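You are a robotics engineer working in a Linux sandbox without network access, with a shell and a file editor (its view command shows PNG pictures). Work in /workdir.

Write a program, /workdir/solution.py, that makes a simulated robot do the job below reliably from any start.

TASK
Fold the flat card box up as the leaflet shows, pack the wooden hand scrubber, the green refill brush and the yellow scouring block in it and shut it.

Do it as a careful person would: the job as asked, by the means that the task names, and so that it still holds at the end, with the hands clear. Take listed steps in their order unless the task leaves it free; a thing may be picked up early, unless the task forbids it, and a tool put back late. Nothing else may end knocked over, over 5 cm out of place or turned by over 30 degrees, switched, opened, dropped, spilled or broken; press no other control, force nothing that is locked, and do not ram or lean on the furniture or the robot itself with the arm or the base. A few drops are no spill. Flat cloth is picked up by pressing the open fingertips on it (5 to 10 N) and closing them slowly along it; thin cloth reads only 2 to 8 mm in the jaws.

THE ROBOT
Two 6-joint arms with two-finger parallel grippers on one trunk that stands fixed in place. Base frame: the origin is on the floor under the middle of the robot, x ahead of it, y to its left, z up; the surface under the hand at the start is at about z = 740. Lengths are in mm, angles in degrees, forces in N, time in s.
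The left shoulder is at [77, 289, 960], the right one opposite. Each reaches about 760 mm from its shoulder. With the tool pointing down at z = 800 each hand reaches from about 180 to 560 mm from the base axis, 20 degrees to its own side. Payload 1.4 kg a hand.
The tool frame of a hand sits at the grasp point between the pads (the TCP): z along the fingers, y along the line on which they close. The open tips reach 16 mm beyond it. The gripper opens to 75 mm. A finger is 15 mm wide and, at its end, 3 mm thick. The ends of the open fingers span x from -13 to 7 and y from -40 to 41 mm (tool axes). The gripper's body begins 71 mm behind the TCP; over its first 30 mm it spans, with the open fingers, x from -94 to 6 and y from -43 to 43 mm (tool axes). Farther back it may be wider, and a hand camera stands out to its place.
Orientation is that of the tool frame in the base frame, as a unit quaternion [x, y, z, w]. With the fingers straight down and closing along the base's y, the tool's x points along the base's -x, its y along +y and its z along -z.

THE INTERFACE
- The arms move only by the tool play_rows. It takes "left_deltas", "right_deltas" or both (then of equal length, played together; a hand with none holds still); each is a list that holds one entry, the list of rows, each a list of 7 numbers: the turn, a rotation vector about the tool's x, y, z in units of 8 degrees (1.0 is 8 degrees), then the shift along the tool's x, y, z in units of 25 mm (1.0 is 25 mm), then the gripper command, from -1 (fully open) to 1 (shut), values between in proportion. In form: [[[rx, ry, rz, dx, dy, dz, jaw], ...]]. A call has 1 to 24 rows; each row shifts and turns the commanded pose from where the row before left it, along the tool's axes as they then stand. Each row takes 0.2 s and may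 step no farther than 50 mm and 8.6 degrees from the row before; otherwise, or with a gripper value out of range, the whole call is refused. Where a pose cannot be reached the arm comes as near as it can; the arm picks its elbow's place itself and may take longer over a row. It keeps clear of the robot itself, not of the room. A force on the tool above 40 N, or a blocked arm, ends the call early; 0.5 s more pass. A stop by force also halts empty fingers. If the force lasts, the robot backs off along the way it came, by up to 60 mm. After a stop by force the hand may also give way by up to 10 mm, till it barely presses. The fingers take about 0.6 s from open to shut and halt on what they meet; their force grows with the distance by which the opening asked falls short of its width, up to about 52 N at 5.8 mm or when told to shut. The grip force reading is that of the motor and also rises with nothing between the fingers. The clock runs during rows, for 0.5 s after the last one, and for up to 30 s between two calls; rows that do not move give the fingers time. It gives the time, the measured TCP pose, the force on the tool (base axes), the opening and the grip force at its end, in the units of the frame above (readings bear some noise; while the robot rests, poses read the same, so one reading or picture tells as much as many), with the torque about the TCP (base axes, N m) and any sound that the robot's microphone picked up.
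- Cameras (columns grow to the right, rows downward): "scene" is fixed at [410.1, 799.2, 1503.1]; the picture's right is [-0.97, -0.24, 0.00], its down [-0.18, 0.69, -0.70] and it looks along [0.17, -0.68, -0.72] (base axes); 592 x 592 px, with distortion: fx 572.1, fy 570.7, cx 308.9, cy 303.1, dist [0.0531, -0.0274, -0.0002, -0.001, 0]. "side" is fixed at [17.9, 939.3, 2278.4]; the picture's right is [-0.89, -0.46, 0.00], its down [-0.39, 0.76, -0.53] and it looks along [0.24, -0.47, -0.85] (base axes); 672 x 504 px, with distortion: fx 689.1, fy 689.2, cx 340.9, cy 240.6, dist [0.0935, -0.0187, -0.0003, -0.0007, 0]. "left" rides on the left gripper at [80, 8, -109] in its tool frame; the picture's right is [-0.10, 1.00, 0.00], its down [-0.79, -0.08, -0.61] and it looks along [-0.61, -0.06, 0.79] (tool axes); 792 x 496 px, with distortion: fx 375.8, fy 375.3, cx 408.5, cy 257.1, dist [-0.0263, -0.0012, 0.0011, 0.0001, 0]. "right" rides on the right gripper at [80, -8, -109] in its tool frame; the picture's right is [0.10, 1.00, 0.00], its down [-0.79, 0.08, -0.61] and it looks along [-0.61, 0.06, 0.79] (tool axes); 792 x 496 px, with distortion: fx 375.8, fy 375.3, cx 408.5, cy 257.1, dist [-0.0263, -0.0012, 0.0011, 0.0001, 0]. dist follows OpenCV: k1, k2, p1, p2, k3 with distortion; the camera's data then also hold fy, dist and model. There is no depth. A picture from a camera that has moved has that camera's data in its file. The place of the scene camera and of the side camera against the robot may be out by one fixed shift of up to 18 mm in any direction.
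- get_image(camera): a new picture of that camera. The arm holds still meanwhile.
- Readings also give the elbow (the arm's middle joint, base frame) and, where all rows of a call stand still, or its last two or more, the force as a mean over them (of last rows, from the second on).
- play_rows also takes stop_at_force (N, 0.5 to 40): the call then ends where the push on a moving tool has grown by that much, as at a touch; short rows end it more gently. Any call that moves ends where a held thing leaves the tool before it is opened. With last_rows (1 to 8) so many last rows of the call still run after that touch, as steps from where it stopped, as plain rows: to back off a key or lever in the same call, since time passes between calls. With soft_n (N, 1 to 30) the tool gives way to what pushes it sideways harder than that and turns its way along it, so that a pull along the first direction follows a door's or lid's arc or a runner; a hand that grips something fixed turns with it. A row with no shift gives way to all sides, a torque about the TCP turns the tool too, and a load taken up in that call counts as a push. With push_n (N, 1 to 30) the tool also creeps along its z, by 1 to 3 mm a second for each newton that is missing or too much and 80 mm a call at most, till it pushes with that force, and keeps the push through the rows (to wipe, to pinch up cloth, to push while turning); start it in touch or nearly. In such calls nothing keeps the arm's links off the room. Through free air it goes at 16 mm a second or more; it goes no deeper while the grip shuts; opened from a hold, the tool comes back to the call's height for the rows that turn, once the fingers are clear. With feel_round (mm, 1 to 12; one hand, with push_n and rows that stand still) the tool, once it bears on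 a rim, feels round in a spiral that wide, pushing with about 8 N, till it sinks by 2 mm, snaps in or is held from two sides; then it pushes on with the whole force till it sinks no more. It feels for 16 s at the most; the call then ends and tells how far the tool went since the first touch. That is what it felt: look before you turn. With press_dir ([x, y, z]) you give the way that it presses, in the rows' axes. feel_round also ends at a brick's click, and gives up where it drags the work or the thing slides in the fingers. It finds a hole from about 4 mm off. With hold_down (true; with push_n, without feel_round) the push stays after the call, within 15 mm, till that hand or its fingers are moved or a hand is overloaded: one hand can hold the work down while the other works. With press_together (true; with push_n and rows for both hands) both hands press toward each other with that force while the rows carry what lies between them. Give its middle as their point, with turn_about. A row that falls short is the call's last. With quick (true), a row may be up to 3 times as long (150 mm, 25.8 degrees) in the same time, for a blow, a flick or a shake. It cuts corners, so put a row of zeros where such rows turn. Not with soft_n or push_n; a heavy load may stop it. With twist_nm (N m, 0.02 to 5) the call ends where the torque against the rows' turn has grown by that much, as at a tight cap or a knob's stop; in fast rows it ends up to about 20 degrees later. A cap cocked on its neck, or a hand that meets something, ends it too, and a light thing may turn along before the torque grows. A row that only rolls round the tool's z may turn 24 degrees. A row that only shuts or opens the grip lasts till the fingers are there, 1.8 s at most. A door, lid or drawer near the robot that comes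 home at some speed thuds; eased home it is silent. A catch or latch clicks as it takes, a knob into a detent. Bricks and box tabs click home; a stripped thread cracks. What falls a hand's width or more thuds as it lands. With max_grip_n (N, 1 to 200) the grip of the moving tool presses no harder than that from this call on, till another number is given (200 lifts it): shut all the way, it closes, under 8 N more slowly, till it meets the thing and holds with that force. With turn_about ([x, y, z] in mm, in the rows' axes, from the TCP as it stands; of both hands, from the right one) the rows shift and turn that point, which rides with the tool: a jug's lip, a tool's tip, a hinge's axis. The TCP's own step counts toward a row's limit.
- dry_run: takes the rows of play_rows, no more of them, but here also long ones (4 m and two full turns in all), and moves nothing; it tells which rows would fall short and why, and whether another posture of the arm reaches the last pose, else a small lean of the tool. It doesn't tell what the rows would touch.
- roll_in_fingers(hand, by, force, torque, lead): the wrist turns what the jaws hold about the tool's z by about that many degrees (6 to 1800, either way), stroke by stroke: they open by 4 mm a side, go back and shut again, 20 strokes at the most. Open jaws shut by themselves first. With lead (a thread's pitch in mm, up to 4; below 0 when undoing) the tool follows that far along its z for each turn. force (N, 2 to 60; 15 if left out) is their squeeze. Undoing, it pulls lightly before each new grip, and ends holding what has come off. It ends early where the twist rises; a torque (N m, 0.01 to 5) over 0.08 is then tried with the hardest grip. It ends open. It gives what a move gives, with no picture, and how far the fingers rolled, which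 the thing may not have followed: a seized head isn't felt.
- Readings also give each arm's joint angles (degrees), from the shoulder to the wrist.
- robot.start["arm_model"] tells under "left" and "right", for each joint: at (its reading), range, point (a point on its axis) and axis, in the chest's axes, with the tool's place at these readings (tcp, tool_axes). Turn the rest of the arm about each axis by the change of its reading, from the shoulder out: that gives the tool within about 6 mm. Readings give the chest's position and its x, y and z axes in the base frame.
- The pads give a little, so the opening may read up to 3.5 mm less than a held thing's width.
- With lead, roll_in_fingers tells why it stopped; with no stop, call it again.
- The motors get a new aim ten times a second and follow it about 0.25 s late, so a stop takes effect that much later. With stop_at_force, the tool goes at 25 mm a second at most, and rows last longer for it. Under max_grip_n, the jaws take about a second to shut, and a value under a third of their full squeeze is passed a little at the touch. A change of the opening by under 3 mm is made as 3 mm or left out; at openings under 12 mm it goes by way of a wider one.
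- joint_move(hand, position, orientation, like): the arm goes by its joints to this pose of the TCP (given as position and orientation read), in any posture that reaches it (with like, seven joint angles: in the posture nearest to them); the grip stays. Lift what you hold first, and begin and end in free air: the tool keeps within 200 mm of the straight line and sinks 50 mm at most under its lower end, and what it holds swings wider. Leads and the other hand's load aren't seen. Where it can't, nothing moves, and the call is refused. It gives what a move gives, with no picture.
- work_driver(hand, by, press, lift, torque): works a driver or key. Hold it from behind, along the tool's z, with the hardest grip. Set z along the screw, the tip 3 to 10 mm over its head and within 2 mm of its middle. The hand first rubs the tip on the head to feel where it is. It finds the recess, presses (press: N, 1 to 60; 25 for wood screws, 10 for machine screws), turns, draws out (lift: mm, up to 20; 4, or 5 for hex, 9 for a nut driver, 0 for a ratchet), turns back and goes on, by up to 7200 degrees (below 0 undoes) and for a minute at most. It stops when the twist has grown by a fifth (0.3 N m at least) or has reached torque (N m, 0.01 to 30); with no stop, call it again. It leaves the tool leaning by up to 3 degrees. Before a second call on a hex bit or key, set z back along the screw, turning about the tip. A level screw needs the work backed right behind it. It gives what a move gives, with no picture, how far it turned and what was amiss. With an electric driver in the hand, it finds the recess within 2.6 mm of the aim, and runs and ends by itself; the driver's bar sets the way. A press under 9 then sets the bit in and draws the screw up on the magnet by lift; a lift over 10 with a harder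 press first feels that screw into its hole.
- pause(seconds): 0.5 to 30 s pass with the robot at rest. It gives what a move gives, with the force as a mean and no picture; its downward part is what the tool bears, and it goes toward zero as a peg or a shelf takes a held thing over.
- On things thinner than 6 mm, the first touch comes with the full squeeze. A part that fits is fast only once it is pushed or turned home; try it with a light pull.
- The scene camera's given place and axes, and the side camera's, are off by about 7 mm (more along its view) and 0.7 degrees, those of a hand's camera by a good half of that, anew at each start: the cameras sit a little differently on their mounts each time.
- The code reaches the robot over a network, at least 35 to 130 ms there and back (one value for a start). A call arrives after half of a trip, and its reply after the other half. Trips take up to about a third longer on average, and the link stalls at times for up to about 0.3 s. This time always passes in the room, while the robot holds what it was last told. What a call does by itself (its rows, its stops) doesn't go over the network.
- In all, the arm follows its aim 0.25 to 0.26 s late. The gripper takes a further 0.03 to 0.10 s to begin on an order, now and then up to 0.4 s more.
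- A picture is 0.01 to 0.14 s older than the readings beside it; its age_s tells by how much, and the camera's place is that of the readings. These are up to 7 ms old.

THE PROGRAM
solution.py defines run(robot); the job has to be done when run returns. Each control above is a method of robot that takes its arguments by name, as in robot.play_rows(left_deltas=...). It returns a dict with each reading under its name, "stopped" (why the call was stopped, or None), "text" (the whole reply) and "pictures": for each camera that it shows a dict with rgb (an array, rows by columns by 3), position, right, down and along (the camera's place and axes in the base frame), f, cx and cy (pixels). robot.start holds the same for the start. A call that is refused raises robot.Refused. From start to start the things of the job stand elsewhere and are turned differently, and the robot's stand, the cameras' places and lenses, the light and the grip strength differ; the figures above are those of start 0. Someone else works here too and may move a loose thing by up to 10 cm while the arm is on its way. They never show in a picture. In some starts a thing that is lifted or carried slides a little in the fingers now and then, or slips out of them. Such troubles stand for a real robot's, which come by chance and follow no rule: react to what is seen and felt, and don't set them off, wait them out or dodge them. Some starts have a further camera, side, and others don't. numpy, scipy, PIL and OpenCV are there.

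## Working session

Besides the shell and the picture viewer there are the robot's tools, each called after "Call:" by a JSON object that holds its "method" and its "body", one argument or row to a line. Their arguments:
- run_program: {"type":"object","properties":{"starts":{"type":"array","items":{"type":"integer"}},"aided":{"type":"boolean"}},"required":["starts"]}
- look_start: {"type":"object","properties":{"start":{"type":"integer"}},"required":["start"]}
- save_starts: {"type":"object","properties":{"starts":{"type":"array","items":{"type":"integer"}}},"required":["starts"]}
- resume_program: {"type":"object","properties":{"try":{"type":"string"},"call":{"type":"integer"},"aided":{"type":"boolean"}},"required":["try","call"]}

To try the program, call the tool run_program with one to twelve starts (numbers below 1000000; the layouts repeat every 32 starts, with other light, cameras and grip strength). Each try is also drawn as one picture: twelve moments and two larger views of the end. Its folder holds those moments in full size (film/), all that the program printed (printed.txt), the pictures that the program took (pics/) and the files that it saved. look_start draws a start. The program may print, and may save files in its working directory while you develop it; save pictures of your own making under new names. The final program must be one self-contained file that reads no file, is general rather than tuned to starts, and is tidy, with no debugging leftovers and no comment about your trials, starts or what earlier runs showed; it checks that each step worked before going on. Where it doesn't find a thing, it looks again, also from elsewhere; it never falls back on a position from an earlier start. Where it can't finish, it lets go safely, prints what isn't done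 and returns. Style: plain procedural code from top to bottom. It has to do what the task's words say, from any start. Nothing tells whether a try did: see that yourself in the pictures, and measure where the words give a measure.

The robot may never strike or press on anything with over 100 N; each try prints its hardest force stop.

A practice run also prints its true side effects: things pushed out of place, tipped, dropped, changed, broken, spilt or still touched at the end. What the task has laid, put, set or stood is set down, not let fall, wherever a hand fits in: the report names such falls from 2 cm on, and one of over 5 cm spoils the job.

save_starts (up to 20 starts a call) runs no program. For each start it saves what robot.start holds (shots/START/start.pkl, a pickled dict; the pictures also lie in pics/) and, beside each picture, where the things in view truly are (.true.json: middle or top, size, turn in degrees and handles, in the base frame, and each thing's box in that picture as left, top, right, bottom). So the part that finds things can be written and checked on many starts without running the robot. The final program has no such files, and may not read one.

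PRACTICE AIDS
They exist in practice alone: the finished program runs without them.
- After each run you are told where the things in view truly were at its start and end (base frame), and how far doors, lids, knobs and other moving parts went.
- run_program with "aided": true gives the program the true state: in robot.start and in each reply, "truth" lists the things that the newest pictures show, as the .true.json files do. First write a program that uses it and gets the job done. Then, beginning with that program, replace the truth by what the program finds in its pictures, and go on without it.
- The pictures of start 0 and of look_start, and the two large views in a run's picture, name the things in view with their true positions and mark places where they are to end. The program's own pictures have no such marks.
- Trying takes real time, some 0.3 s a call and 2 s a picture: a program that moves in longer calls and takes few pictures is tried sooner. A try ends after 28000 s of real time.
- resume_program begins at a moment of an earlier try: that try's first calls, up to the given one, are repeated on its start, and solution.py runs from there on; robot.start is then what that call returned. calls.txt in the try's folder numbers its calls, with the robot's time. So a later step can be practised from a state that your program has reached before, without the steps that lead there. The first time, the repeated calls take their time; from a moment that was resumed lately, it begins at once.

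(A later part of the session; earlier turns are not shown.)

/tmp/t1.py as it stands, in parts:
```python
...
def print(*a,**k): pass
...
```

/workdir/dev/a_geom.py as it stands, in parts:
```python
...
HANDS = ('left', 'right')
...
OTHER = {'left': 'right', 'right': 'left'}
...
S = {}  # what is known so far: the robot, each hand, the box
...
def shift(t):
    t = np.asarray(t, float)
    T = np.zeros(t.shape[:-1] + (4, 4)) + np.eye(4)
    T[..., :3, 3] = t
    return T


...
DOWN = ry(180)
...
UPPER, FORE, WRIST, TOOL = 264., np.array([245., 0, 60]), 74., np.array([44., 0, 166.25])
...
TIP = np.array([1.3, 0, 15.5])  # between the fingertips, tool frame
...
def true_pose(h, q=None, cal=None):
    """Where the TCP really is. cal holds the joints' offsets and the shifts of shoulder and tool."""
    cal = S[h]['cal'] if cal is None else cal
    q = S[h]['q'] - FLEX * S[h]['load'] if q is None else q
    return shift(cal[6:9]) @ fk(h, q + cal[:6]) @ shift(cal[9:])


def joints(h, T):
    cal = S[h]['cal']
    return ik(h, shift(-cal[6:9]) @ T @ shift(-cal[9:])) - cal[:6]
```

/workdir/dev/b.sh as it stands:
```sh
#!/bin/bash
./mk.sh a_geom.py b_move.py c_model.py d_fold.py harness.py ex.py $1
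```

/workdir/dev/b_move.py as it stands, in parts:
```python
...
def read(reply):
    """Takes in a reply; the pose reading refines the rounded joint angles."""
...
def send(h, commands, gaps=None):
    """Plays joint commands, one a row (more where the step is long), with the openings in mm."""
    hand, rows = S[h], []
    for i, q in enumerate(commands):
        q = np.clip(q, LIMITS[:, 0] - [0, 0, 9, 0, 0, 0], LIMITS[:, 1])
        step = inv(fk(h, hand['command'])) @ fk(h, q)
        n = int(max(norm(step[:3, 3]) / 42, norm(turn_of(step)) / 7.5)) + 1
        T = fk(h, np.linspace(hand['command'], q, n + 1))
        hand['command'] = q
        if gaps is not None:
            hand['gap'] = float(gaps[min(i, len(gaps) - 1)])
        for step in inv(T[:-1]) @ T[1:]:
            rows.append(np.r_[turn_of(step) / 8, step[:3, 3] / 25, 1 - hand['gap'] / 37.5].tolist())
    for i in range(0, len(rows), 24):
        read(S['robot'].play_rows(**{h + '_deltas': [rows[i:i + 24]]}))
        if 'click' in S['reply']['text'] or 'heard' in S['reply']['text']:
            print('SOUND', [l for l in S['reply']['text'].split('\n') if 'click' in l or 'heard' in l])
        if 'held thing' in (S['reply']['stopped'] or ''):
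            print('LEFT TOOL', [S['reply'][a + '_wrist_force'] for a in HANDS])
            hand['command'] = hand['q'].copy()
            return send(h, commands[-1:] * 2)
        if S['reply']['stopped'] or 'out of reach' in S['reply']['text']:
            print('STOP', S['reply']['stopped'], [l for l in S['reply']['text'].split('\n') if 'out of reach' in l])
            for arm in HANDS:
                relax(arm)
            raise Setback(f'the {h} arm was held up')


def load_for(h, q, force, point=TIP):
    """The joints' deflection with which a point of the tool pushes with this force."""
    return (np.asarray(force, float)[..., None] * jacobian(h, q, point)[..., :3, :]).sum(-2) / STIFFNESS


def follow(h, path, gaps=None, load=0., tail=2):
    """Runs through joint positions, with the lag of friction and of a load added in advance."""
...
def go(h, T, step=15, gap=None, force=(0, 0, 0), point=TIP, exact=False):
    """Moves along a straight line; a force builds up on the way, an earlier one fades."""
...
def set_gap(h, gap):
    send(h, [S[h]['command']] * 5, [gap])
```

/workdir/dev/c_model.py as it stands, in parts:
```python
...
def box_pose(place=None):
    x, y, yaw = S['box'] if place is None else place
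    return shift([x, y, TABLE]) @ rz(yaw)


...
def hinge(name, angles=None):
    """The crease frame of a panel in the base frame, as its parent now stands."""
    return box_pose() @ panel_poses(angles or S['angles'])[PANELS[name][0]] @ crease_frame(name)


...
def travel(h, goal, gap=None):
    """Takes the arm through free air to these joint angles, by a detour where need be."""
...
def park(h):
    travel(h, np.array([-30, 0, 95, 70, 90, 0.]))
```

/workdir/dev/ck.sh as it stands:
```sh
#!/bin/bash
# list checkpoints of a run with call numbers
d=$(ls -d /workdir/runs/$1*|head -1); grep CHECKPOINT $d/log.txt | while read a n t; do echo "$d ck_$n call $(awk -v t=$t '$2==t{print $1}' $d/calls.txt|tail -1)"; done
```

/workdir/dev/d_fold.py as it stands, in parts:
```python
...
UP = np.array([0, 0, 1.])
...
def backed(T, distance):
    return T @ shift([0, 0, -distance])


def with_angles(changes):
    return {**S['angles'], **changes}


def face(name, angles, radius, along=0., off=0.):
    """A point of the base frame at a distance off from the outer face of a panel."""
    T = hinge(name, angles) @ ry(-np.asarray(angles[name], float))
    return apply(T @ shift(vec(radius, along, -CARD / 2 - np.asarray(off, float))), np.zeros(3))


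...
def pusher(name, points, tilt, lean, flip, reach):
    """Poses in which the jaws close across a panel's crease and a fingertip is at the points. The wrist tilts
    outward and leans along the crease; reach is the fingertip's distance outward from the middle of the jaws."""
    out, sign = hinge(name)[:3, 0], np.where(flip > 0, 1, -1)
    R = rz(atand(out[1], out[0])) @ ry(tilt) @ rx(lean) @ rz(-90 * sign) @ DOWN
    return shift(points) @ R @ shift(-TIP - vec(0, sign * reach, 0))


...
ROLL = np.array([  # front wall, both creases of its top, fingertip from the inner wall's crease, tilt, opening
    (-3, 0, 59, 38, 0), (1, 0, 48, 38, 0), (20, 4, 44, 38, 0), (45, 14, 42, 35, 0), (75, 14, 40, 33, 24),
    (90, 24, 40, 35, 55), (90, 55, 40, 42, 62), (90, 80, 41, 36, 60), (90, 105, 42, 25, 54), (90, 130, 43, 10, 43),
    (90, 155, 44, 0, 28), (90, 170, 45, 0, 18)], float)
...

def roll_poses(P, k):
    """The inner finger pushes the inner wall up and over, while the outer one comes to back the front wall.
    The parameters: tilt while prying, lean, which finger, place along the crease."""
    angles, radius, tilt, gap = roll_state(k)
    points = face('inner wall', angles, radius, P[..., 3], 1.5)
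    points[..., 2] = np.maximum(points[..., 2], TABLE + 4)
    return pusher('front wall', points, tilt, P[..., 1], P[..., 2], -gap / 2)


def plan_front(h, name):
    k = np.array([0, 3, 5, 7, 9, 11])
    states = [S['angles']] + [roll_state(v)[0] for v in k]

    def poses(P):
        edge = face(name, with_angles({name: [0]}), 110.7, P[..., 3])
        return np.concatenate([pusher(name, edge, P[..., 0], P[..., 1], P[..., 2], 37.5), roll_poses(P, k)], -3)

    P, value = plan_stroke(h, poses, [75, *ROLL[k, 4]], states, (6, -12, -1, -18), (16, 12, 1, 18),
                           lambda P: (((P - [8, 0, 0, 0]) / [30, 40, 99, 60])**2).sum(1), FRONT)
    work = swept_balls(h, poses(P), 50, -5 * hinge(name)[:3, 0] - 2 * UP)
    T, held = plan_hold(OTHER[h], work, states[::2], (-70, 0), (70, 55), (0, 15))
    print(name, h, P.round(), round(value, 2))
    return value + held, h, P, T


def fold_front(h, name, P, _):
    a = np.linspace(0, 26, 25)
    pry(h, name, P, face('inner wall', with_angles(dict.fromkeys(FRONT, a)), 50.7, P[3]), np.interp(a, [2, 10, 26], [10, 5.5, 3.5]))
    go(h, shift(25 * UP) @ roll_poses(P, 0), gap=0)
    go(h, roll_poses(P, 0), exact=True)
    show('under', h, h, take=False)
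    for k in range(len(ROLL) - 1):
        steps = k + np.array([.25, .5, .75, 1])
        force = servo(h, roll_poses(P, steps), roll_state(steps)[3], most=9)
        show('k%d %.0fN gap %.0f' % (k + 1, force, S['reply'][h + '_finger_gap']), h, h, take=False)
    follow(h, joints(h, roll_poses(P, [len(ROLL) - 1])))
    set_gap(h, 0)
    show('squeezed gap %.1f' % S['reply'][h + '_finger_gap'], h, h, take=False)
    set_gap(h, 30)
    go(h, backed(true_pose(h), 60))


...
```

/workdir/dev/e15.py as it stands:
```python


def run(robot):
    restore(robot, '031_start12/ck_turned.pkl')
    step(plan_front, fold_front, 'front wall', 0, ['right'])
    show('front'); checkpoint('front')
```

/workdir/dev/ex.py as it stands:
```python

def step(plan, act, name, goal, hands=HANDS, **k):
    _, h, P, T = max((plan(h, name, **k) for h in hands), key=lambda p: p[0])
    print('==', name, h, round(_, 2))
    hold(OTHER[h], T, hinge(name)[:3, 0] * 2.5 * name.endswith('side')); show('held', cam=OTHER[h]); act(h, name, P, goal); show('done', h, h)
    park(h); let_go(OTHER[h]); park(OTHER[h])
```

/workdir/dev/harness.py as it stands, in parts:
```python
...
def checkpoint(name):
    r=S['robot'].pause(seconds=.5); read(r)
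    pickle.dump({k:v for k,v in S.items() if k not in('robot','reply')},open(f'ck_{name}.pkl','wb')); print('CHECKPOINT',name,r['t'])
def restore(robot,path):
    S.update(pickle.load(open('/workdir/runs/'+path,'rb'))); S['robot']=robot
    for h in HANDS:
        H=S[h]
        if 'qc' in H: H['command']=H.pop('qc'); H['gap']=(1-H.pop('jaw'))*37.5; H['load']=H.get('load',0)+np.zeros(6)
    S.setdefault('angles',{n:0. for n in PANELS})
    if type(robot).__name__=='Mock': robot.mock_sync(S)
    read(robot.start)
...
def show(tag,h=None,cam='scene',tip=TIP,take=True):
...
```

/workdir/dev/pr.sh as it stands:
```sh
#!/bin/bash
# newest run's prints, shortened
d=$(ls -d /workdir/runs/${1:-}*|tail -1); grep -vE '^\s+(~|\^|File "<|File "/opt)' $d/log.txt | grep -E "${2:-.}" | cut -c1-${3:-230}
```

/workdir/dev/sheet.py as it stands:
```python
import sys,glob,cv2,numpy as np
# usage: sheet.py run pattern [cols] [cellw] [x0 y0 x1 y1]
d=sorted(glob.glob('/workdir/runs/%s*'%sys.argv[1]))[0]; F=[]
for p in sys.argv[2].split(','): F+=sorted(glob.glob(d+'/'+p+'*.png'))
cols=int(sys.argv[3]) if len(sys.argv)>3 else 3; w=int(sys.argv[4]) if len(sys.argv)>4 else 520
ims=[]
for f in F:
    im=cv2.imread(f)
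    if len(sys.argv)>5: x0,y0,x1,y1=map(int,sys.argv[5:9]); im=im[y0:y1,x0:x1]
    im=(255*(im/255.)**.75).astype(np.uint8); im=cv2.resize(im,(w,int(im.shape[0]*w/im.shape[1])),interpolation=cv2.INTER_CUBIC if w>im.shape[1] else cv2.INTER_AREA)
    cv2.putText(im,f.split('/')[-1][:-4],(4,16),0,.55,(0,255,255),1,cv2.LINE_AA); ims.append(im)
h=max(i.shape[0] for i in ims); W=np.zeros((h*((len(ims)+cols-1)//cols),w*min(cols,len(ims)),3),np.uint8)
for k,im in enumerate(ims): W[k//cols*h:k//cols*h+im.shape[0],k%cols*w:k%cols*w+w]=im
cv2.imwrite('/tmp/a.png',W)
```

```bash
cd /workdir/dev; ./pr.sh 034 . 200 | sed 's/LS=.*RS=[0-9]*//; s/LB=.*RB=[0-9]*//' | tail -19; ./ck.sh 034
```

```text
bears tip [  -4.2 -189.    -1.2] F [ -2.9 -16.    1.5]
pried box [413, 134, 741] -12.0 t0  LF=85 RF=84  FW=3 WT=-1 tip [   0.7 -116.2   82.9] F [-3.2 -5.1 -0.9]
off box [413, 134, 741] -12.0 t0  LF=85 RF=84  FW=3 WT=-1 tip [  -3.7 -173.2   76. ] F [ 3.3  3.6 -1.4]
under box [413, 133, 741] -12.0 t0  LF=85 RF=84  FW=3 WT=-1 tip [  -1.5 -195.1    3.7] F [-0.6 -0.6 -3. ]
k1 1N gap 0 box [413, 133, 741] -12.0 t0  LF=85 RF=84  FW=1 WT=-1 tip [  -2.2 -186.7    2.2] F [-0.2 -1.5 -1.4]
k2 3N gap 0 box [413, 133, 741] -12.0 t0  LF=85 RF=84  FW=3 WT=-1 tip [  -1.6 -174.6   36.9] F [-3.  -2.6  0.6]
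k3 3N gap 0 box [413, 133, 741] -12.0 t0  LF=85 RF=84  FW=3 WT=-1 tip [  -0.5 -142.5   80. ] F [-0.1 -1.  -2.6]
k4 5N gap 24 box [413, 133, 741] -12.0 t0  LF=85 RF=84  FW=3 WT=-1 tip [  -1.4 -107.    92.6] F [-3.1 -3.5  0.6]
k5 2N gap 55 box [413, 133, 741] -12.0 t0  LF=85 RF=84  FW=3 WT=-1 tip [  0.5 -83.   84.5] F [ 4.1  2.8 -1.2]
k6 3N gap 62 box [413, 133, 741] -12.0 t0  LF=85 RF=84  FW=3 WT=-1 tip [ -1.1 -65.5  64.7] F [1.9 0.3 1.3]
k7 2N gap 62 box [413, 133, 741] -12.0 t0  LF=85 RF=84  FW=3 WT=-1 tip [ -0.5 -55.9  52.4] F [-2.3 -4.   1.1]
k8 3N gap 56 box [413, 133, 741] -12.0 t0  LF=85 RF=84  FW=3 WT=-1 tip [ -1.  -55.4  39.9] F [-4.1 -5.4 -0.5]
k9 8N gap 43 box [413, 133, 741] -12.0 t0  LF=85 RF=84  FW=3 WT=-1 tip [ -1.1 -57.7  28.8] F [-4.9 -6.3  1.5]
k10 15N gap 28 box [413, 133, 741] -12.0 t0  LF=85 RF=84  FW=3 WT=-1 tip [ -2.2 -62.5  14.9] F [ 4.9  5.4 -1.4]
k11 4N gap 18 box [413, 133, 741] -12.0 t0  LF=85 RF=84  FW=3 WT=-1 tip [ -1.9 -70.7  11.1] F [-0.8 -1.  -2.2]
squeezed gap 0.0 box [413, 133, 741] -12.0 t0  LF=85 RF=84  FW=3 WT=-1 tip [ -2.3 -65.5  13. ] F [-5.2 -8.3  0.6]
done box [413, 133, 741] -12.0 t0  LF=85 RF=84  FW=3 WT=-1 tip [ -5.4 -70.   61.6] F [-0.   0.1 -2.5]
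front box [413, 132, 742] -12.0 t0 LS=87  MOVED
CHECKPOINT front 802.6
/workdir/runs/034_start12 ck_front call 478
```

```bash
cd /workdir/dev; python3 - <<'E'
s=open('d_fold.py').read()
s=s.replace("""    a = np.linspace(0, 26, 25)
""","""    a = np.linspace(0, 22, 13)
""").replace("np.interp(a, [2, 10, 26], [10, 5.5, 3.5])","np.interp(a, [2, 10], [10, 8])")
open('d_fold.py','w').write(s)
E
./b.sh e15.py; python3 mock.py 12 2>&1 | cut -c1-150 | tail -1
```

```text
calls 45 rows 277
```

Call:
{"method": "resume_program", "body": {
  "try": "031_start12",
  "call": 404,
  "aided": true
}}

```text
start 12: the program ran to its end; ended at 798 s after 71 calls; force stops 0; side effects: none; picture: runs/035_start12/film.png
truly, at the start (base frame, mm): flat card box middle [370.0, 119.0, 741.0], turned -96.0 degrees; wooden hand scrubber middle [410.0, -338.0, 754.0], turned 14.0 degrees; flat card box inside top [372.0, 119.0, 743.0], turned -96.0 degrees; green refill brush middle [397.0, -254.0, 754.0], turned -170.0 degrees; yellow scouring block middle [379.0, -171.0, 754.0], turned 7.0 degrees; flat card box right front ear middle [255.0, 7.0, 741.0], turned to -0.0 degrees (shut 90.0, open 0.0); flat card box front wall middle [267.0, 130.0, 741.0], turned to -0.0 degrees (shut 90.0, open 0.0); flat card box right side middle [357.0, -3.0, 741.0], turned to 0.0 degrees (shut 90.0, open 0.0); flat card box wall top middle [237.0, 133.0, 741.0], turned to -0.0 degrees (shut 90.0, open 0.0); flat card box inner wall middle [208.0, 136.0, 741.0], turned to -0.0 degrees (shut 90.0, open 0.0); flat card box right back ear middle [459.0, -14.0, 741.0], turned to 0.0 degrees (shut 90.0, open 0.0); grey order tray middle [395.0, -254.0, 746.0], turned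 10.0 degrees; flat card box left front ear middle [281.0, 252.0, 741.0], turned to -0.0 degrees (shut 90.0, open 0.0); flat card box back wall middle [473.0, 108.0, 741.0], turned to -0.0 degrees (shut 90.0, open 0.0); flat card box left side middle [383.0, 242.0, 741.0], turned to 0.0 degrees (shut 90.0, open 0.0); flat card box left back ear middle [485.0, 231.0, 741.0], turned to 0.0 degrees (shut 90.0, open 0.0)
truly, at the end (base frame, mm): flat card box middle [414.0, 132.0, 742.0], turned -12.0 degrees; wooden hand scrubber middle [410.0, -338.0, 754.0], turned 14.0 degrees; flat card box inside top [414.0, 134.0, 743.0], turned -12.0 degrees; green refill brush middle [397.0, -254.0, 754.0], turned -170.0 degrees; yellow scouring block middle [379.0, -171.0, 754.0], turned 7.0 degrees; flat card box left lid wing middle [347.0, 356.0, 742.0], turned to 0.0 degrees (shut 90.0, open 0.0); flat card box lid flap middle [475.0, 420.0, 741.0], turned to 0.0 degrees (shut 90.0, open 0.0); flat card box lid middle [456.0, 329.0, 742.0], turned to -0.0 degrees (shut 90.0, open 0.0); grey order tray middle [395.0, -254.0, 746.0], turned 10.0 degrees; flat card box left back ear middle [362.0, 218.0, 770.0], turned to 89.9 degrees (shut 90.0, open 0.0); flat card box back wall middle [435.0, 233.0, 742.0], turned to 0.0 degrees (shut 90.0, open 0.0); flat card box left side middle [318.0, 153.0, 768.0], turned to 86.9 degrees (shut 90.0, open 0.0); tea towel middle [591.0, 582.0, 760.0], its own corners [[704.0, 507.0, 769.0], [704.0, 656.0, 745.0], [490.0, 656.0, 745.0], [482.0, 511.0, 764.0]], 25% lying open; flat card box right lid wing middle [566.0, 308.0, 742.0], turned to 0.4 degrees (shut 90.0, open 0.0); flat card box right back ear middle [497.0, 191.0, 770.0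], turned to 87.0 degrees (shut 90.0, open 0.0); white towel tub middle [593.0, 580.0, 765.0], turned -90.0 degrees
truly, parts that move: flat card box right front ear turns from 90 (shut) to 0 (open) degrees: -0 at the start, -0 to 84.1 on the way, 84 at the end; flat card box front wall turns from 90 (shut) to 0 (open) degrees: -0 at the start, -0 to 26.7 on the way, 8.6 at the end; flat card box right side turns from 90 (shut) to 0 (open) degrees: 0 at the start, 0 to 85.6 on the way, 85.6 at the end; flat card box wall top turns from 90 (shut) to 0 (open) degrees: -0 at the start, -0 to 64.9 on the way, 32.2 at the end; flat card box inner wall turns from 90 (shut) to 0 (open) degrees: -0 at the start, -0 to 12.3 on the way, 0.9 at the end; flat card box right back ear turns from 90 (shut) to 0 (open) degrees: 0 at the start, 0 to 87.1 on the way, 87 at the end; flat card box left front ear turns from 90 (shut) to 0 (open) degrees: -0 at the start, -0 to 85 on the way, 85 at the end; flat card box back wall turns from 90 (shut) to 0 (open) degrees: -0 at the start, -0.3 to -0 on the way, 0 at the end
```

```bash
cd /workdir/dev; ./pr.sh 035 . 200 | sed 's/LS=.*RS=[0-9]*//; s/LB=.*RB=[0-9]*//' | tail -20; ./ck.sh 035
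```

```text
held box [412, 134, 741] -12.0 t0  LF=85 RF=84 
bears tip [  -4.3 -189.    -1.4] F [ -3.8 -16.3   1.9]
pried box [413, 134, 741] -12.0 t0  LF=85 RF=84  FW=27 WT=65 IW=12 tip [  -2.3 -116.4   77.7] F [-4.9 -7.8 -0.7]
off box [413, 134, 741] -12.0 t0  LF=85 RF=84  FW=9 WT=32 tip [  -2.5 -186.1   68.4] F [ 3.3  3.4 -0.9]
under box [413, 133, 741] -12.0 t0  LF=85 RF=84  FW=9 WT=32 tip [  -1.5 -196.1    3.7] F [ 0.2  0.5 -2.4]
k1 2N gap 0 box [413, 133, 741] -12.0 t0  LF=85 RF=84  FW=9 WT=32 tip [   1.2 -183.2    6. ] F [ 1.1  1.4 -2.9]
k2 2N gap 0 box [413, 133, 741] -12.0 t0  LF=85 RF=84  FW=9 WT=32 tip [  -2.  -174.5   37.2] F [-1.2 -1.7 -0.2]
k3 1N gap 0 box [413, 133, 741] -12.0 t0  LF=85 RF=84  FW=9 WT=32 tip [  -2.  -142.9   79.1] F [-0.5 -0.8 -1.6]
k4 2N gap 24 box [413, 133, 741] -12.0 t0  LF=85 RF=84  FW=9 WT=32 tip [   0.8 -106.4   92.3] F [-4.  -2.2  0.7]
k5 1N gap 55 box [413, 133, 741] -12.0 t0  LF=85 RF=84  FW=9 WT=32 tip [  0.  -83.4  84. ] F [-1.2 -2.9  0.8]
k6 2N gap 62 box [413, 133, 741] -12.0 t0  LF=85 RF=84  FW=9 WT=32 tip [ -1.6 -64.7  65.6] F [ 3.1  1.4 -0.1]
k7 2N gap 62 box [413, 133, 741] -12.0 t0  LF=85 RF=84  FW=9 WT=32 tip [ -0.9 -56.1  52.1] F [-2.9 -4.   1.1]
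k8 1N gap 56 box [413, 133, 741] -12.0 t0  LF=85 RF=84  FW=9 WT=32 tip [ -2.4 -56.6  37.9] F [ 1.4 -0.3  2. ]
k9 1N gap 43 box [413, 133, 741] -12.0 t0  LF=85 RF=84  FW=9 WT=32 tip [ -1.8 -57.9  28.9] F [-4.4 -5.   0.4]
k10 39N gap 28 box [413, 133, 741] -12.0 t0  LF=85 RF=84  FW=9 WT=32 tip [ -4.2 -63.4  14.6] F [ 3.4  5.  -2.1]
k11 21N gap 18 box [413, 132, 741] -12.0 t0  LF=85 RF=84  FW=9 WT=32 tip [ -1.6 -69.4   6.8] F [ 5.4  6.9 -0.7]
squeezed gap 0.0 box [413, 132, 741] -12.0 t0  LF=85 RF=84  FW=9 WT=32 tip [ -3.9 -68.8   6.7] F [ 3.8  6.3 -1.5]
done box [414, 132, 741] -12.0 t0  LF=85 RF=84  FW=9 WT=32 MOVED tip [ -7.8 -68.7  64.9] F [-1.  -1.9 -1.2]
front box [414, 132, 742] -12.0 t0 LS=87 
CHECKPOINT front 797.5
/workdir/runs/035_start12 ck_front call 475
```

```bash
cd /workdir/dev; python3 - <<'E'
s=open('d_fold.py').read()
old=s[s.index("    (-3, 0, 59, 38, 0)"):s.index("def roll_poses")]
new='''    (0, 0, 42, 44, 0), (20, 4, 42, 44, 0), (45, 14, 41, 40, 0), (75, 14, 40, 35, 24),
    (90, 24, 40, 35, 55), (90, 55, 40, 42, 62), (90, 80, 41, 36, 60), (90, 105, 42, 25, 54), (90, 130, 43, 10, 43),
    (90, 155, 44, 0, 28), (90, 170, 45, 0, 18)], float)
FRONT = ('front wall', 'wall top', 'inner wall')


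def roll_state(k):
    wall, top, radius, tilt, gap = [np.interp(k, np.arange(len(ROLL)), column) for column in ROLL.T]
    wall = np.maximum(wall, S['angles']['front wall'] - 8)
    top = np.maximum(top, S['angles']['wall top'] + S['angles']['inner wall'] + np.minimum(top, 16))
    return with_angles(dict(zip(FRONT, (wall, top / 2, top / 2)))), radius, tilt, gap


'''
s=s.replace(old,new)
s=s.replace("k = np.array([0, 3, 5, 7, 9, 11])","k = np.array([0, 2, 4, 6, 8, 10])")
s=s.replace("""    go(h, shift(25 * UP) @ roll_poses(P, 0), gap=0)
    go(h, roll_poses(P, 0), exact=True)
""","""    start = shift(15 * hinge(name)[:3, 0]) @ roll_poses(P, 0)
    go(h, backed(start, 50), gap=0)
    go(h, start, exact=True)
    go(h, roll_poses(P, 0), step=5)
""")
open('d_fold.py','w').write(s)
E
./b.sh e15.py; python3 mock.py 12 2>&1 | cut -c1-150 | tail -1
```

```text
calls 44 rows 278
```

Call:
{"method": "resume_program", "body": {
  "try": "031_start12",
  "call": 404,
  "aided": true
}}

```text
start 12: the program ran to its end; ended at 799 s after 70 calls; force stops 0; side effects: none; picture: runs/036_start12/film.png
truly, at the start (base frame, mm): flat card box middle [370.0, 119.0, 741.0], turned -96.0 degrees; wooden hand scrubber middle [410.0, -338.0, 754.0], turned 14.0 degrees; flat card box inside top [372.0, 119.0, 743.0], turned -96.0 degrees; green refill brush middle [397.0, -254.0, 754.0], turned -170.0 degrees; yellow scouring block middle [379.0, -171.0, 754.0], turned 7.0 degrees; flat card box right front ear middle [255.0, 7.0, 741.0], turned to -0.0 degrees (shut 90.0, open 0.0); flat card box front wall middle [267.0, 130.0, 741.0], turned to -0.0 degrees (shut 90.0, open 0.0); flat card box right side middle [357.0, -3.0, 741.0], turned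 to 0.0 degrees (shut 90.0, open 0.0); flat card box wall top middle [237.0, 133.0, 741.0], turned to -0.0 degrees (shut 90.0, open 0.0); flat card box inner wall middle [208.0, 136.0, 741.0], turned to -0.0 degrees (shut 90.0, open 0.0); flat card box right back ear middle [459.0, -14.0, 741.0], turned to 0.0 degrees (shut 90.0, open 0.0); grey order tray middle [395.0, -254.0, 746.0], turned 10.0 degrees; flat card box left front ear middle [281.0, 252.0, 741.0], turned to -0.0 degrees (shut 90.0, open 0.0); flat card box back wall middle [473.0, 108.0, 741.0], turned to -0.0 degrees (shut 90.0, open 0.0); flat card box left side middle [383.0, 242.0, 741.0], turned to 0.0 degrees (shut 90.0, open 0.0); flat card box left back ear middle [485.0, 231.0, 741.0], turned to 0.0 degrees (shut 90.0, open 0.0)
truly, at the end (base frame, mm): flat card box middle [413.0, 132.0, 742.0], turned -12.0 degrees; wooden hand scrubber middle [410.0, -338.0, 754.0], turned 14.0 degrees; flat card box inside top [414.0, 134.0, 743.0], turned -12.0 degrees; green refill brush middle [397.0, -254.0, 754.0], turned -170.0 degrees; yellow scouring block middle [379.0, -171.0, 754.0], turned 7.0 degrees; flat card box left lid wing middle [347.0, 356.0, 742.0], turned to 0.0 degrees (shut 90.0, open 0.0); flat card box lid flap middle [476.0, 420.0, 741.0], turned to 0.0 degrees (shut 90.0, open 0.0); flat card box lid middle [456.0, 329.0, 742.0], turned to -0.0 degrees (shut 90.0, open 0.0); grey order tray middle [395.0, -254.0, 746.0], turned 10.0 degrees; flat card box left back ear middle [362.0, 219.0, 770.0], turned to 89.9 degrees (shut 90.0, open 0.0); flat card box back wall middle [435.0, 233.0, 742.0], turned to 0.0 degrees (shut 90.0, open 0.0); flat card box left side middle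 [318.0, 153.0, 768.0], turned to 86.9 degrees (shut 90.0, open 0.0); tea towel middle [591.0, 582.0, 760.0], its own corners [[704.0, 507.0, 769.0], [704.0, 656.0, 745.0], [490.0, 656.0, 745.0], [482.0, 511.0, 764.0]], 25% lying open; flat card box right lid wing middle [567.0, 308.0, 742.0], turned to 0.4 degrees (shut 90.0, open 0.0); flat card box right back ear middle [497.0, 191.0, 770.0], turned to 87.0 degrees (shut 90.0, open 0.0); white towel tub middle [593.0, 580.0, 765.0], turned -90.0 degrees
truly, parts that move: flat card box right front ear turns from 90 (shut) to 0 (open) degrees: -0 at the start, -0 to 84.1 on the way, 84 at the end; flat card box front wall turns from 90 (shut) to 0 (open) degrees: -0 at the start, -0 to 28.4 on the way, 8.6 at the end; flat card box right side turns from 90 (shut) to 0 (open) degrees: 0 at the start, 0 to 85.6 on the way, 85.6 at the end; flat card box wall top turns from 90 (shut) to 0 (open) degrees: -0 at the start, -0 to 63.6 on the way, 31.2 at the end; flat card box inner wall turns from 90 (shut) to 0 (open) degrees: -0 at the start, -0 to 12.2 on the way, 0.2 at the end; flat card box right back ear turns from 90 (shut) to 0 (open) degrees: 0 at the start, 0 to 87.1 on the way, 87 at the end; flat card box left front ear turns from 90 (shut) to 0 (open) degrees: -0 at the start, -0 to 85 on the way, 85 at the end; flat card box back wall turns from 90 (shut) to 0 (open) degrees: -0 at the start, -0.3 to -0 on the way, 0 at the end
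```

```bash
cd /workdir/dev; ./pr.sh 036 . 200 | sed 's/LS=.*RS=[0-9]*//; s/LB=.*RB=[0-9]*//' | tail -22; ./ck.sh 036
```

```text
front wall right [ 8.  1. -1. -1.] -0.0
== front wall right -0.25
felt 25.0 0.98 [-1.9, 2.9, 27.6]
held box [412, 134, 741] -12.0 t0  LF=85 RF=84 
bears tip [  -4.  -188.9   -1.2] F [ -5.9 -16.8   2.5]
pried box [413, 134, 741] -12.0 t0  LF=85 RF=84  FW=28 WT=64 IW=12 tip [  -1.5 -115.5   79.1] F [-5.  -8.5 -0.3]
off box [413, 134, 741] -12.0 t0  LF=85 RF=84  FW=10 WT=31 tip [  -2.9 -185.6   68.7] F [ 2.7  4.3 -1. ]
under box [413, 133, 741] -12.0 t0  LF=85 RF=84  FW=10 WT=31 tip [  -1.  -170.8   25.3] F [-1.8 -2.1  1.9]
k1 2N gap 0 box [413, 133, 741] -12.0 t0  LF=85 RF=84  FW=17 WT=36 IW=2 tip [  -0.2 -159.    55.5] F [-0.6  0.4 -4.5]
k2 3N gap 0 box [413, 133, 741] -12.0 t0  LF=85 RF=84  FW=9 WT=31 tip [  -2.9 -121.    84.3] F [2.4 1.1 0.6]
k3 2N gap 24 box [413, 133, 741] -12.0 t0  LF=85 RF=84  FW=9 WT=31 tip [ -1.  -81.5  88.3] F [-3.3 -4.   1.2]
k4 1N gap 55 box [413, 133, 741] -12.0 t0  LF=85 RF=84  FW=9 WT=31 tip [ -1.  -68.   73.5] F [2.6 1.2 0.3]
k5 2N gap 62 box [413, 133, 741] -12.0 t0  LF=85 RF=84  FW=9 WT=31 tip [  0.5 -62.2  68.2] F [-2.5 -2.1  1.2]
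k6 1N gap 62 box [413, 133, 741] -12.0 t0  LF=85 RF=84  FW=9 WT=31 tip [  0.1 -56.9  52.4] F [-0.6  0.2  1.8]
k7 3N gap 56 box [413, 133, 741] -12.0 t0  LF=85 RF=84  FW=9 WT=31 tip [ -2.  -55.4  38.9] F [0.2 0.2 1.6]
k8 6N gap 43 box [413, 133, 741] -12.0 t0  LF=85 RF=84  FW=9 WT=31 tip [ -0.4 -57.6  28.6] F [-4.  -4.8  0. ]
k9 16N gap 28 box [413, 133, 741] -12.0 t0  LF=85 RF=84  FW=9 WT=31 tip [ -3.6 -64.5  12.7] F [ 2.8  3.7 -0.5]
k10 21N gap 18 box [413, 133, 741] -12.0 t0  LF=85 RF=84  FW=9 WT=31 tip [ -1.9 -69.    7.9] F [ 4.8  8.5 -1.6]
squeezed gap 0.0 box [413, 133, 741] -12.0 t0  LF=85 RF=84  FW=9 WT=31 tip [  0.9 -65.2  17.7] F [ 2.9  4.5 -0.4]
done box [413, 133, 741] -12.0 t0  LF=85 RF=84  FW=9 WT=31 tip [ -1.4 -66.3  78.6] F [-3.2 -5.9 -0.2]
front box [413, 132, 742] -12.0 t0 LS=87  MOVED
CHECKPOINT front 799.1
/workdir/runs/036_start12 ck_front call 474
```

```bash
cd /workdir/dev; python3 - <<'E'
s=open('d_fold.py').read()
old=s[s.index("    (0, 0, 42, 44, 0)"):s.index("FRONT = (")]
new='''    (0, 0, 42, 44, 0), (20, 6, 36, 44, 0), (45, 14, 32, 40, 0), (75, 14, 30, 35, 24),
    (90, 24, 31, 35, 52), (90, 55, 33, 42, 55), (90, 80, 35, 36, 53), (90, 105, 36, 25, 48), (90, 130, 37, 10, 38),
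    (90, 150, 38, 0, 27)], float)
'''
s=s.replace(old,new)
s=s.replace("k = np.array([0, 2, 4, 6, 8, 10])","k = np.array([0, 2, 4, 6, 9])")
s=s.replace("steps = k + np.array([.25, .5, .75, 1])","steps = k + np.arange(1, 7) / 6")
s=s.replace("""    follow(h, joints(h, roll_poses(P, [len(ROLL) - 1])))
    set_gap(h, 0)
""","""    low = pusher(name, face(name, with_angles({name: 90}), 9, P[3], -5), 0, P[1], P[2], 0)
    for gap in (27, 22, 26, 20):
        q = joints(h, low)
        here = (true_pose(h) - low)[2, 3]
        follow(h, [q] * 3, [gap], load_for(h, q, -min(max(20 - .6 * here, 4), 12) * UP))
        show('down %d' % gap, h, h, take=False)
    follow(h, joints(h, true_pose(h)[None]))
    set_gap(h, 0)
""")
open('d_fold.py','w').write(s)
E
./b.sh e15.py; python3 mock.py 12 2>&1 | cut -c1-150 | tail -1
```

```text
calls 46 rows 312
```

Call:
{"method": "resume_program", "body": {
  "try": "031_start12",
  "call": 404,
  "aided": true
}}

```text
start 12: the program ran to its end; ended at 806 s after 73 calls; force stops 0; side effects: none; picture: runs/037_start12/film.png
truly, at the start (base frame, mm): flat card box middle [370.0, 119.0, 741.0], turned -96.0 degrees; wooden hand scrubber middle [410.0, -338.0, 754.0], turned 14.0 degrees; flat card box inside top [372.0, 119.0, 743.0], turned -96.0 degrees; green refill brush middle [397.0, -254.0, 754.0], turned -170.0 degrees; yellow scouring block middle [379.0, -171.0, 754.0], turned 7.0 degrees; flat card box right front ear middle [255.0, 7.0, 741.0], turned to -0.0 degrees (shut 90.0, open 0.0); flat card box front wall middle [267.0, 130.0, 741.0], turned to -0.0 degrees (shut 90.0, open 0.0); flat card box right side middle [357.0, -3.0, 741.0], turned to 0.0 degrees (shut 90.0, open 0.0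); flat card box wall top middle [237.0, 133.0, 741.0], turned to -0.0 degrees (shut 90.0, open 0.0); flat card box inner wall middle [208.0, 136.0, 741.0], turned to -0.0 degrees (shut 90.0, open 0.0); flat card box right back ear middle [459.0, -14.0, 741.0], turned to 0.0 degrees (shut 90.0, open 0.0); grey order tray middle [395.0, -254.0, 746.0], turned 10.0 degrees; flat card box left front ear middle [281.0, 252.0, 741.0], turned to -0.0 degrees (shut 90.0, open 0.0); flat card box back wall middle [473.0, 108.0, 741.0], turned to -0.0 degrees (shut 90.0, open 0.0); flat card box left side middle [383.0, 242.0, 741.0], turned to 0.0 degrees (shut 90.0, open 0.0); flat card box left back ear middle [485.0, 231.0, 741.0], turned to 0.0 degrees (shut 90.0, open 0.0)
truly, at the end (base frame, mm): flat card box middle [413.0, 131.0, 742.0], turned -12.0 degrees; wooden hand scrubber middle [410.0, -338.0, 754.0], turned 14.0 degrees; flat card box inside top [413.0, 133.0, 743.0], turned -12.0 degrees; green refill brush middle [397.0, -254.0, 754.0], turned -170.0 degrees; yellow scouring block middle [379.0, -171.0, 754.0], turned 7.0 degrees; flat card box left lid wing middle [346.0, 355.0, 742.0], turned to 0.0 degrees (shut 90.0, open 0.0); flat card box lid flap middle [475.0, 419.0, 742.0], turned to 0.0 degrees (shut 90.0, open 0.0); grey order tray middle [395.0, -254.0, 746.0], turned 10.0 degrees; flat card box lid middle [455.0, 328.0, 741.0], turned to -0.0 degrees (shut 90.0, open 0.0); flat card box left back ear middle [363.0, 217.0, 768.0], turned to 89.8 degrees (shut 90.0, open 0.0); flat card box back wall middle [435.0, 232.0, 742.0], turned to 0.0 degrees (shut 90.0, open 0.0); tea towel middle [591.0, 582.0, 760.0], its own corners [[704.0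, 507.0, 769.0], [704.0, 656.0, 745.0], [490.0, 656.0, 745.0], [482.0, 511.0, 764.0]], 25% lying open; white towel tub middle [593.0, 580.0, 765.0], turned -90.0 degrees; flat card box left side middle [319.0, 151.0, 768.0], turned to 90.3 degrees (shut 90.0, open 0.0); flat card box right lid wing middle [566.0, 308.0, 742.0], turned to 0.4 degrees (shut 90.0, open 0.0); flat card box right back ear middle [495.0, 190.0, 768.0], turned to 86.9 degrees (shut 90.0, open 0.0)
truly, parts that move: flat card box right front ear turns from 90 (shut) to 0 (open) degrees: -0 at the start, -0 to 97.5 on the way, 89.6 at the end; flat card box front wall turns from 90 (shut) to 0 (open) degrees: -0 at the start, -0 to 90.8 on the way, 89.8 at the end; flat card box right side turns from 90 (shut) to 0 (open) degrees: 0 at the start, 0 to 90.5 on the way, 89.8 at the end; flat card box wall top turns from 90 (shut) to 0 (open) degrees: -0 at the start, -0 to 98.2 on the way, 69.7 at the end; flat card box inner wall turns from 90 (shut) to 0 (open) degrees: -0 at the start, -2.4 to 108.8 on the way, 108.4 at the end; flat card box right back ear turns from 90 (shut) to 0 (open) degrees: 0 at the start, 0 to 87.1 on the way, 86.9 at the end; flat card box left front ear turns from 90 (shut) to 0 (open) degrees: -0 at the start, -0 to 97.2 on the way, 89.6 at the end; flat card box back wall turns from 90 (shut) to 0 (open) degrees: -0 at the start, -0.3 to 0.5 on the way, 0 at the end
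```

```bash
cd /workdir/dev; ./pr.sh 037 . 200 | sed 's/LS=.*RS=[0-9]*//; s/LB=.*RB=[0-9]*//' | tail -22; ./ck.sh 037
```

```text
bears tip [  -2.1 -188.7   -1.4] F [ -3.1 -16.9   2.5]
pried box [413, 134, 741] -12.0 t0  LF=85 RF=84  WT=9 IW=-2 tip [  9.6 -97.3  84.1] F [-3.5 -5.3 -0.1]
off box [413, 134, 741] -12.0 t0  LF=85 RF=84  WT=9 IW=-2 tip [  -2.1 -185.7   68.3] F [ 3.1  4.5 -0.7]
under box [413, 133, 741] -12.0 t0  LF=85 RF=84  WT=6 IW=-2 tip [  -2.2 -185.7   -1.2] F [-2.6 -8.5  4.8]
k1 4N gap 0 box [413, 133, 741] -12.0 t0  LF=85 RF=84  FW=2 WT=30 IW=12 tip [  -1.6 -172.    36.5] F [ 0.6 -8.7  0.5]
k2 4N gap 0 box [413, 133, 741] -12.0 t0  LF=85 RF=84  FW=40 WT=26 IW=8 tip [  -1.5 -132.4   74.1] F [-0.8 -2.1 -0.9]
k3 4N gap 24 box [413, 133, 741] -12.0 t0  LF=87 RF=87  FW=72 WT=22 IW=6 tip [  0.2 -98.8  84.6] F [-4.1 -3.6  0.8]
k4 1N gap 52 box [413, 133, 741] -12.0 t0  LF=89 RF=89  FW=88 WT=22 IW=6 tip [  1.4 -82.8  77.7] F [ 1.2 -1.3  2.8]
k5 1N gap 55 box [413, 133, 741] -12.0 t0  LF=92 RF=92  FW=91 WT=32 IW=11 tip [  0.9 -66.4  67.6] F [ 0.7 -1.9  4.7]
k6 2N gap 55 box [413, 133, 741] -12.0 t0  LF=96 RF=95  FW=91 WT=52 IW=12 tip [  0.9 -57.5  57.7] F [-1.  -4.1  5. ]
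k7 6N gap 49 box [413, 133, 741] -12.0 t0  LF=97 RF=98  FW=91 WT=74 IW=14 tip [  0.8 -53.7  47.2] F [-2.6 -6.6  5. ]
k8 6N gap 39 box [413, 133, 741] -12.0 t0  LF=93 RF=93  FW=91 WT=98 IW=26 tip [  1.1 -57.2  31.6] F [ 0.1 -0.6  7.5]
LEFT TOOL [[1.6, 0.9, 3.4], [5.5, 5.1, 2.4]]
k9 13N gap 26 box [413, 133, 741] -12.0 t0  LF=91 RF=91  FW=90 WT=98 IW=51 tip [  0.8 -63.1  26.2] F [-2.7 -6.3  5.7]
down 27 box [413, 133, 741] -12.0 t0  LF=90 RF=90  FW=90 WT=98 IW=60 tip [  1.  -64.1  12.7] F [ 3.5  3.9 10.4]
down 22 box [413, 133, 741] -12.0 t0  LF=90 RF=90  FW=89 WT=97 IW=63 tip [  0.7 -65.2  12.2] F [-3.1 -5.2 13.7]
down 26 box [413, 133, 741] -12.0 t0  LF=90 RF=90  FW=89 WT=97 IW=62 tip [  1.  -64.9   3.8] F [ 3.   6.  14.6]
down 20 box [413, 133, 741] -12.0 t0  LF=90 RF=90  FW=89 WT=88 IW=76 tip [  0.1 -65.9   5.7] F [-1.1 -2.5  6. ]
squeezed gap 8.7 box [413, 132, 743] -12.0 t1  LF=90 RF=90  FW=90 WT=73 IW=108 tip [ -0.4 -72.6   6.4] F [-1.6 -3.5 -3.1]
done box [413, 131, 741] -12.0 t0  LF=90 RF=90  FW=90 WT=70 IW=109 MOVED tip [ -3.1 -72.3  61.2] F [-0.7  0.3 -2.5]
front box [413, 131, 742] -12.0 t0 LS=90 
CHECKPOINT front 806.0
/workdir/runs/037_start12 ck_front call 477
```

```bash
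cd /workdir/dev
grep -c SOUND ../runs/037_start12/log.txt; tail -25 ../runs/037_start12/calls.txt | head -14; python3 sheet.py 037 s16,s17,s18,s19 2 780
```

```text
0
453 775.8 s play_rows
454 776.8 s play_rows
455 777.7 s play_rows
456 777.8 s get_image
457 779.4 s play_rows
458 779.5 s get_image
459 781.1 s play_rows
460 781.2 s get_image
461 782.8 s play_rows
462 782.9 s get_image
463 784.5 s play_rows
464 784.6 s get_image
465 786.0 s play_rows
466 787.9 s play_rows
```

View /tmp/a.png

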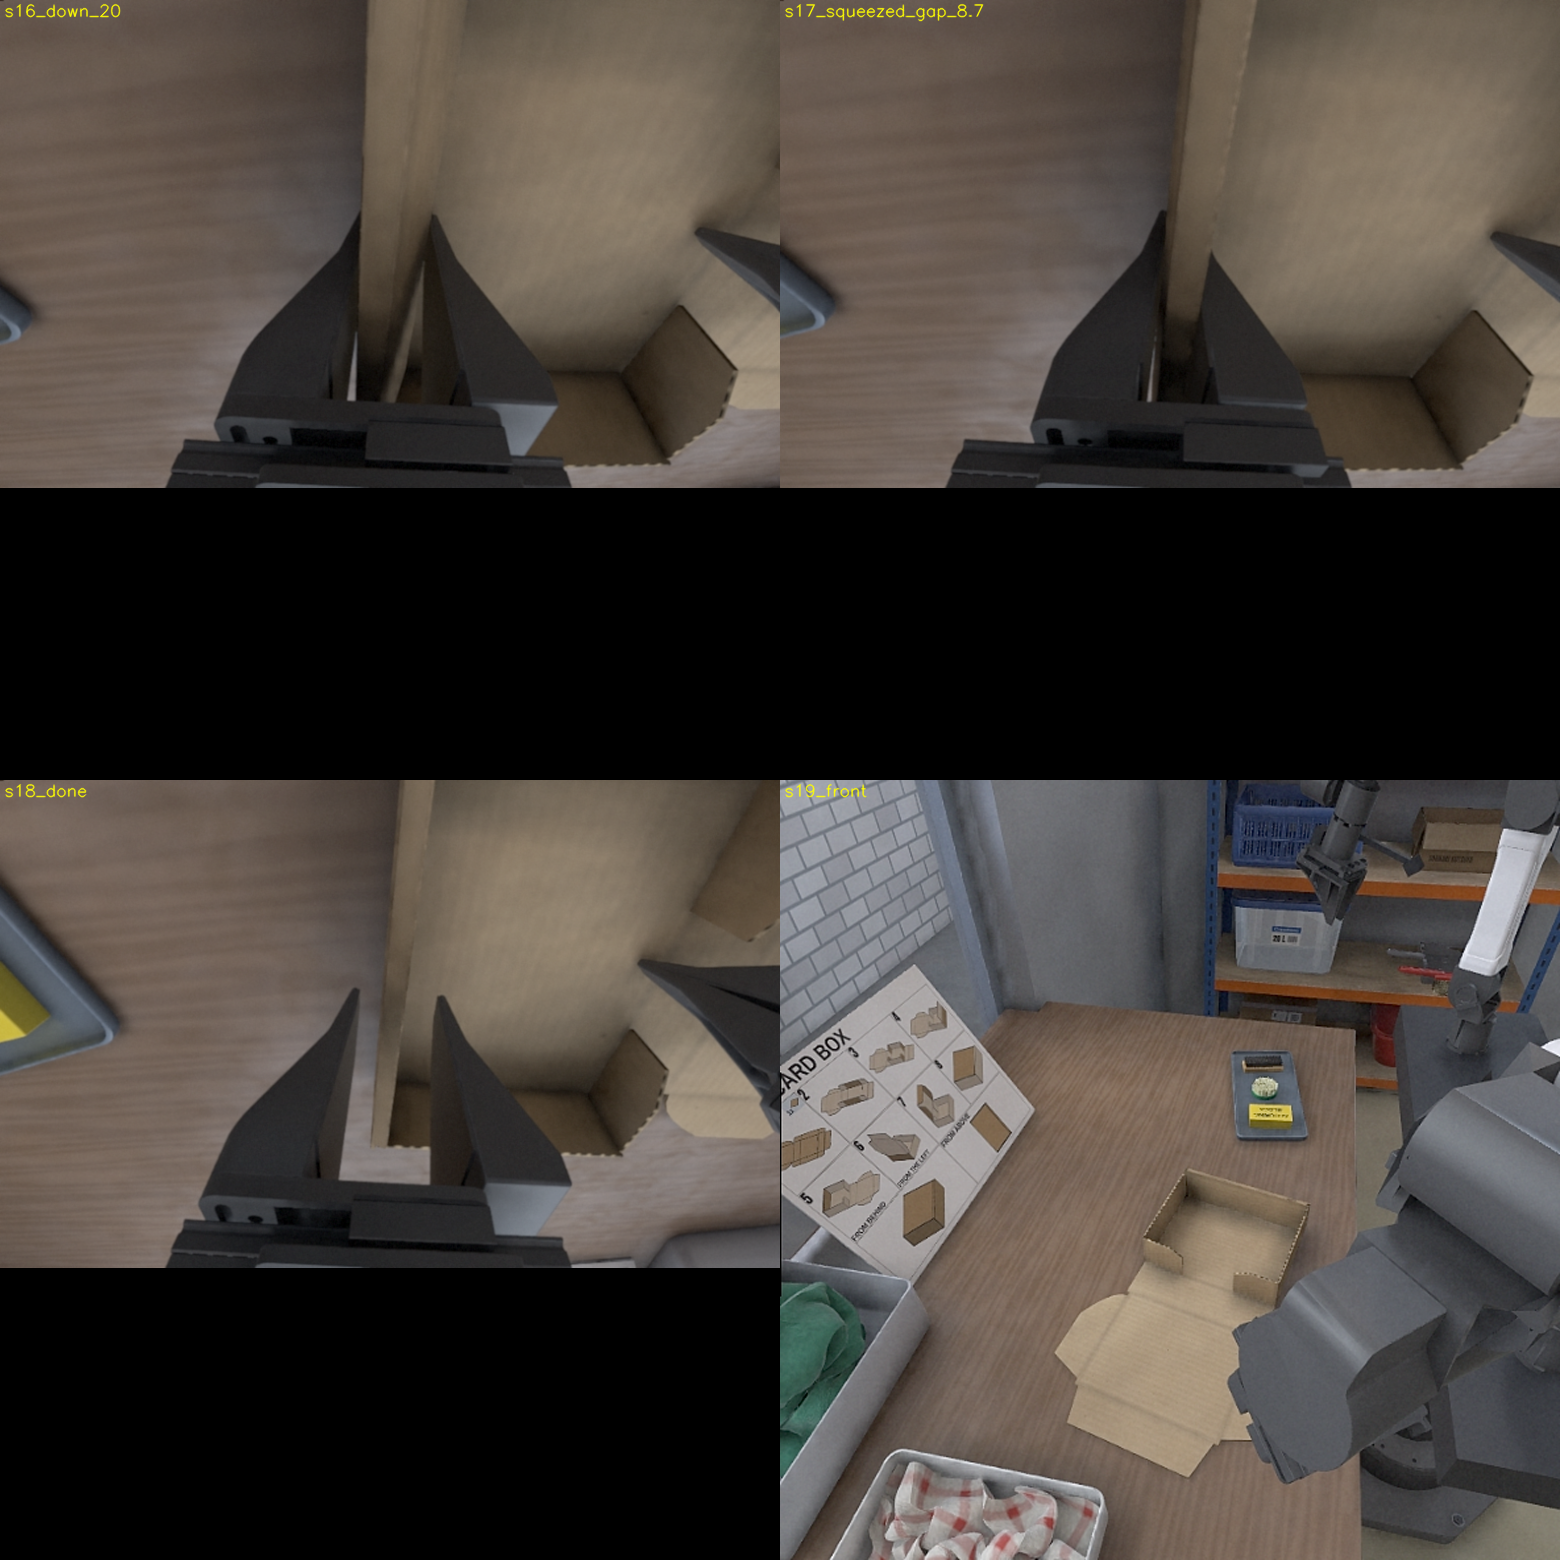

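```bash
cd /workdir/dev; python3 - <<'E'
s=open('b_move.py').read()
s=s.replace("""        if 'click' in S['reply']['text'] or 'heard' in S['reply']['text']:
            print('SOUND', [l for l in S['reply']['text'].split('\\n') if 'click' in l or 'heard' in l])
""","""        odd = [l for l in S['reply']['text'].split('\\n') if not l.startswith(('left_', 'right_', 't:', 'chest'))]
        if odd:
            print('ODD', odd, [k for k in S['reply'] if not k.startswith(('left_', 'right_', 'chest'))])
""")
s=s.replace("""            print('LEFT TOOL', [S['reply'][a + '_wrist_force'] for a in HANDS])
            hand['command'] = hand['q'].copy()
            return send(h, commands[-1:] * 2)
""","""            other, wanted = S[OTHER[h]], S[OTHER[h]]['command']
            hand['command'], other['command'] = hand['q'].copy(), other['q'].copy()
            send(OTHER[h], [wanted])
            return send(h, commands[-1:] * 2)
""")
open('b_move.py','w').write(s)
E
cat > e16.py <<'E'


def run(robot):
    restore(robot, '037_start12/ck_front.pkl')
    S['angles'].update({'front wall': 90, 'wall top': 90, 'inner wall': 90})
    h = 'right'
    T = box_pose() @ shift([0, -72.5, 57]) @ DOWN @ shift(-TIP)
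    travel(h, joints(h, backed(T, 40)), 0); go(h, backed(T, 5), exact=True); show('above', h, h, take=False)
    for f in (5, 10, 16, 22):
        go(h, T, force=-f * UP); show('press %d' % f, h, h, take=False)
    go(h, backed(T, 40)); show('done', h, h); park(h); checkpoint('seated')
E
./b.sh e16.py; python3 mock.py 12 2>&1 | cut -c1-150 | tail -1
```

```text
calls 11 rows 80
```

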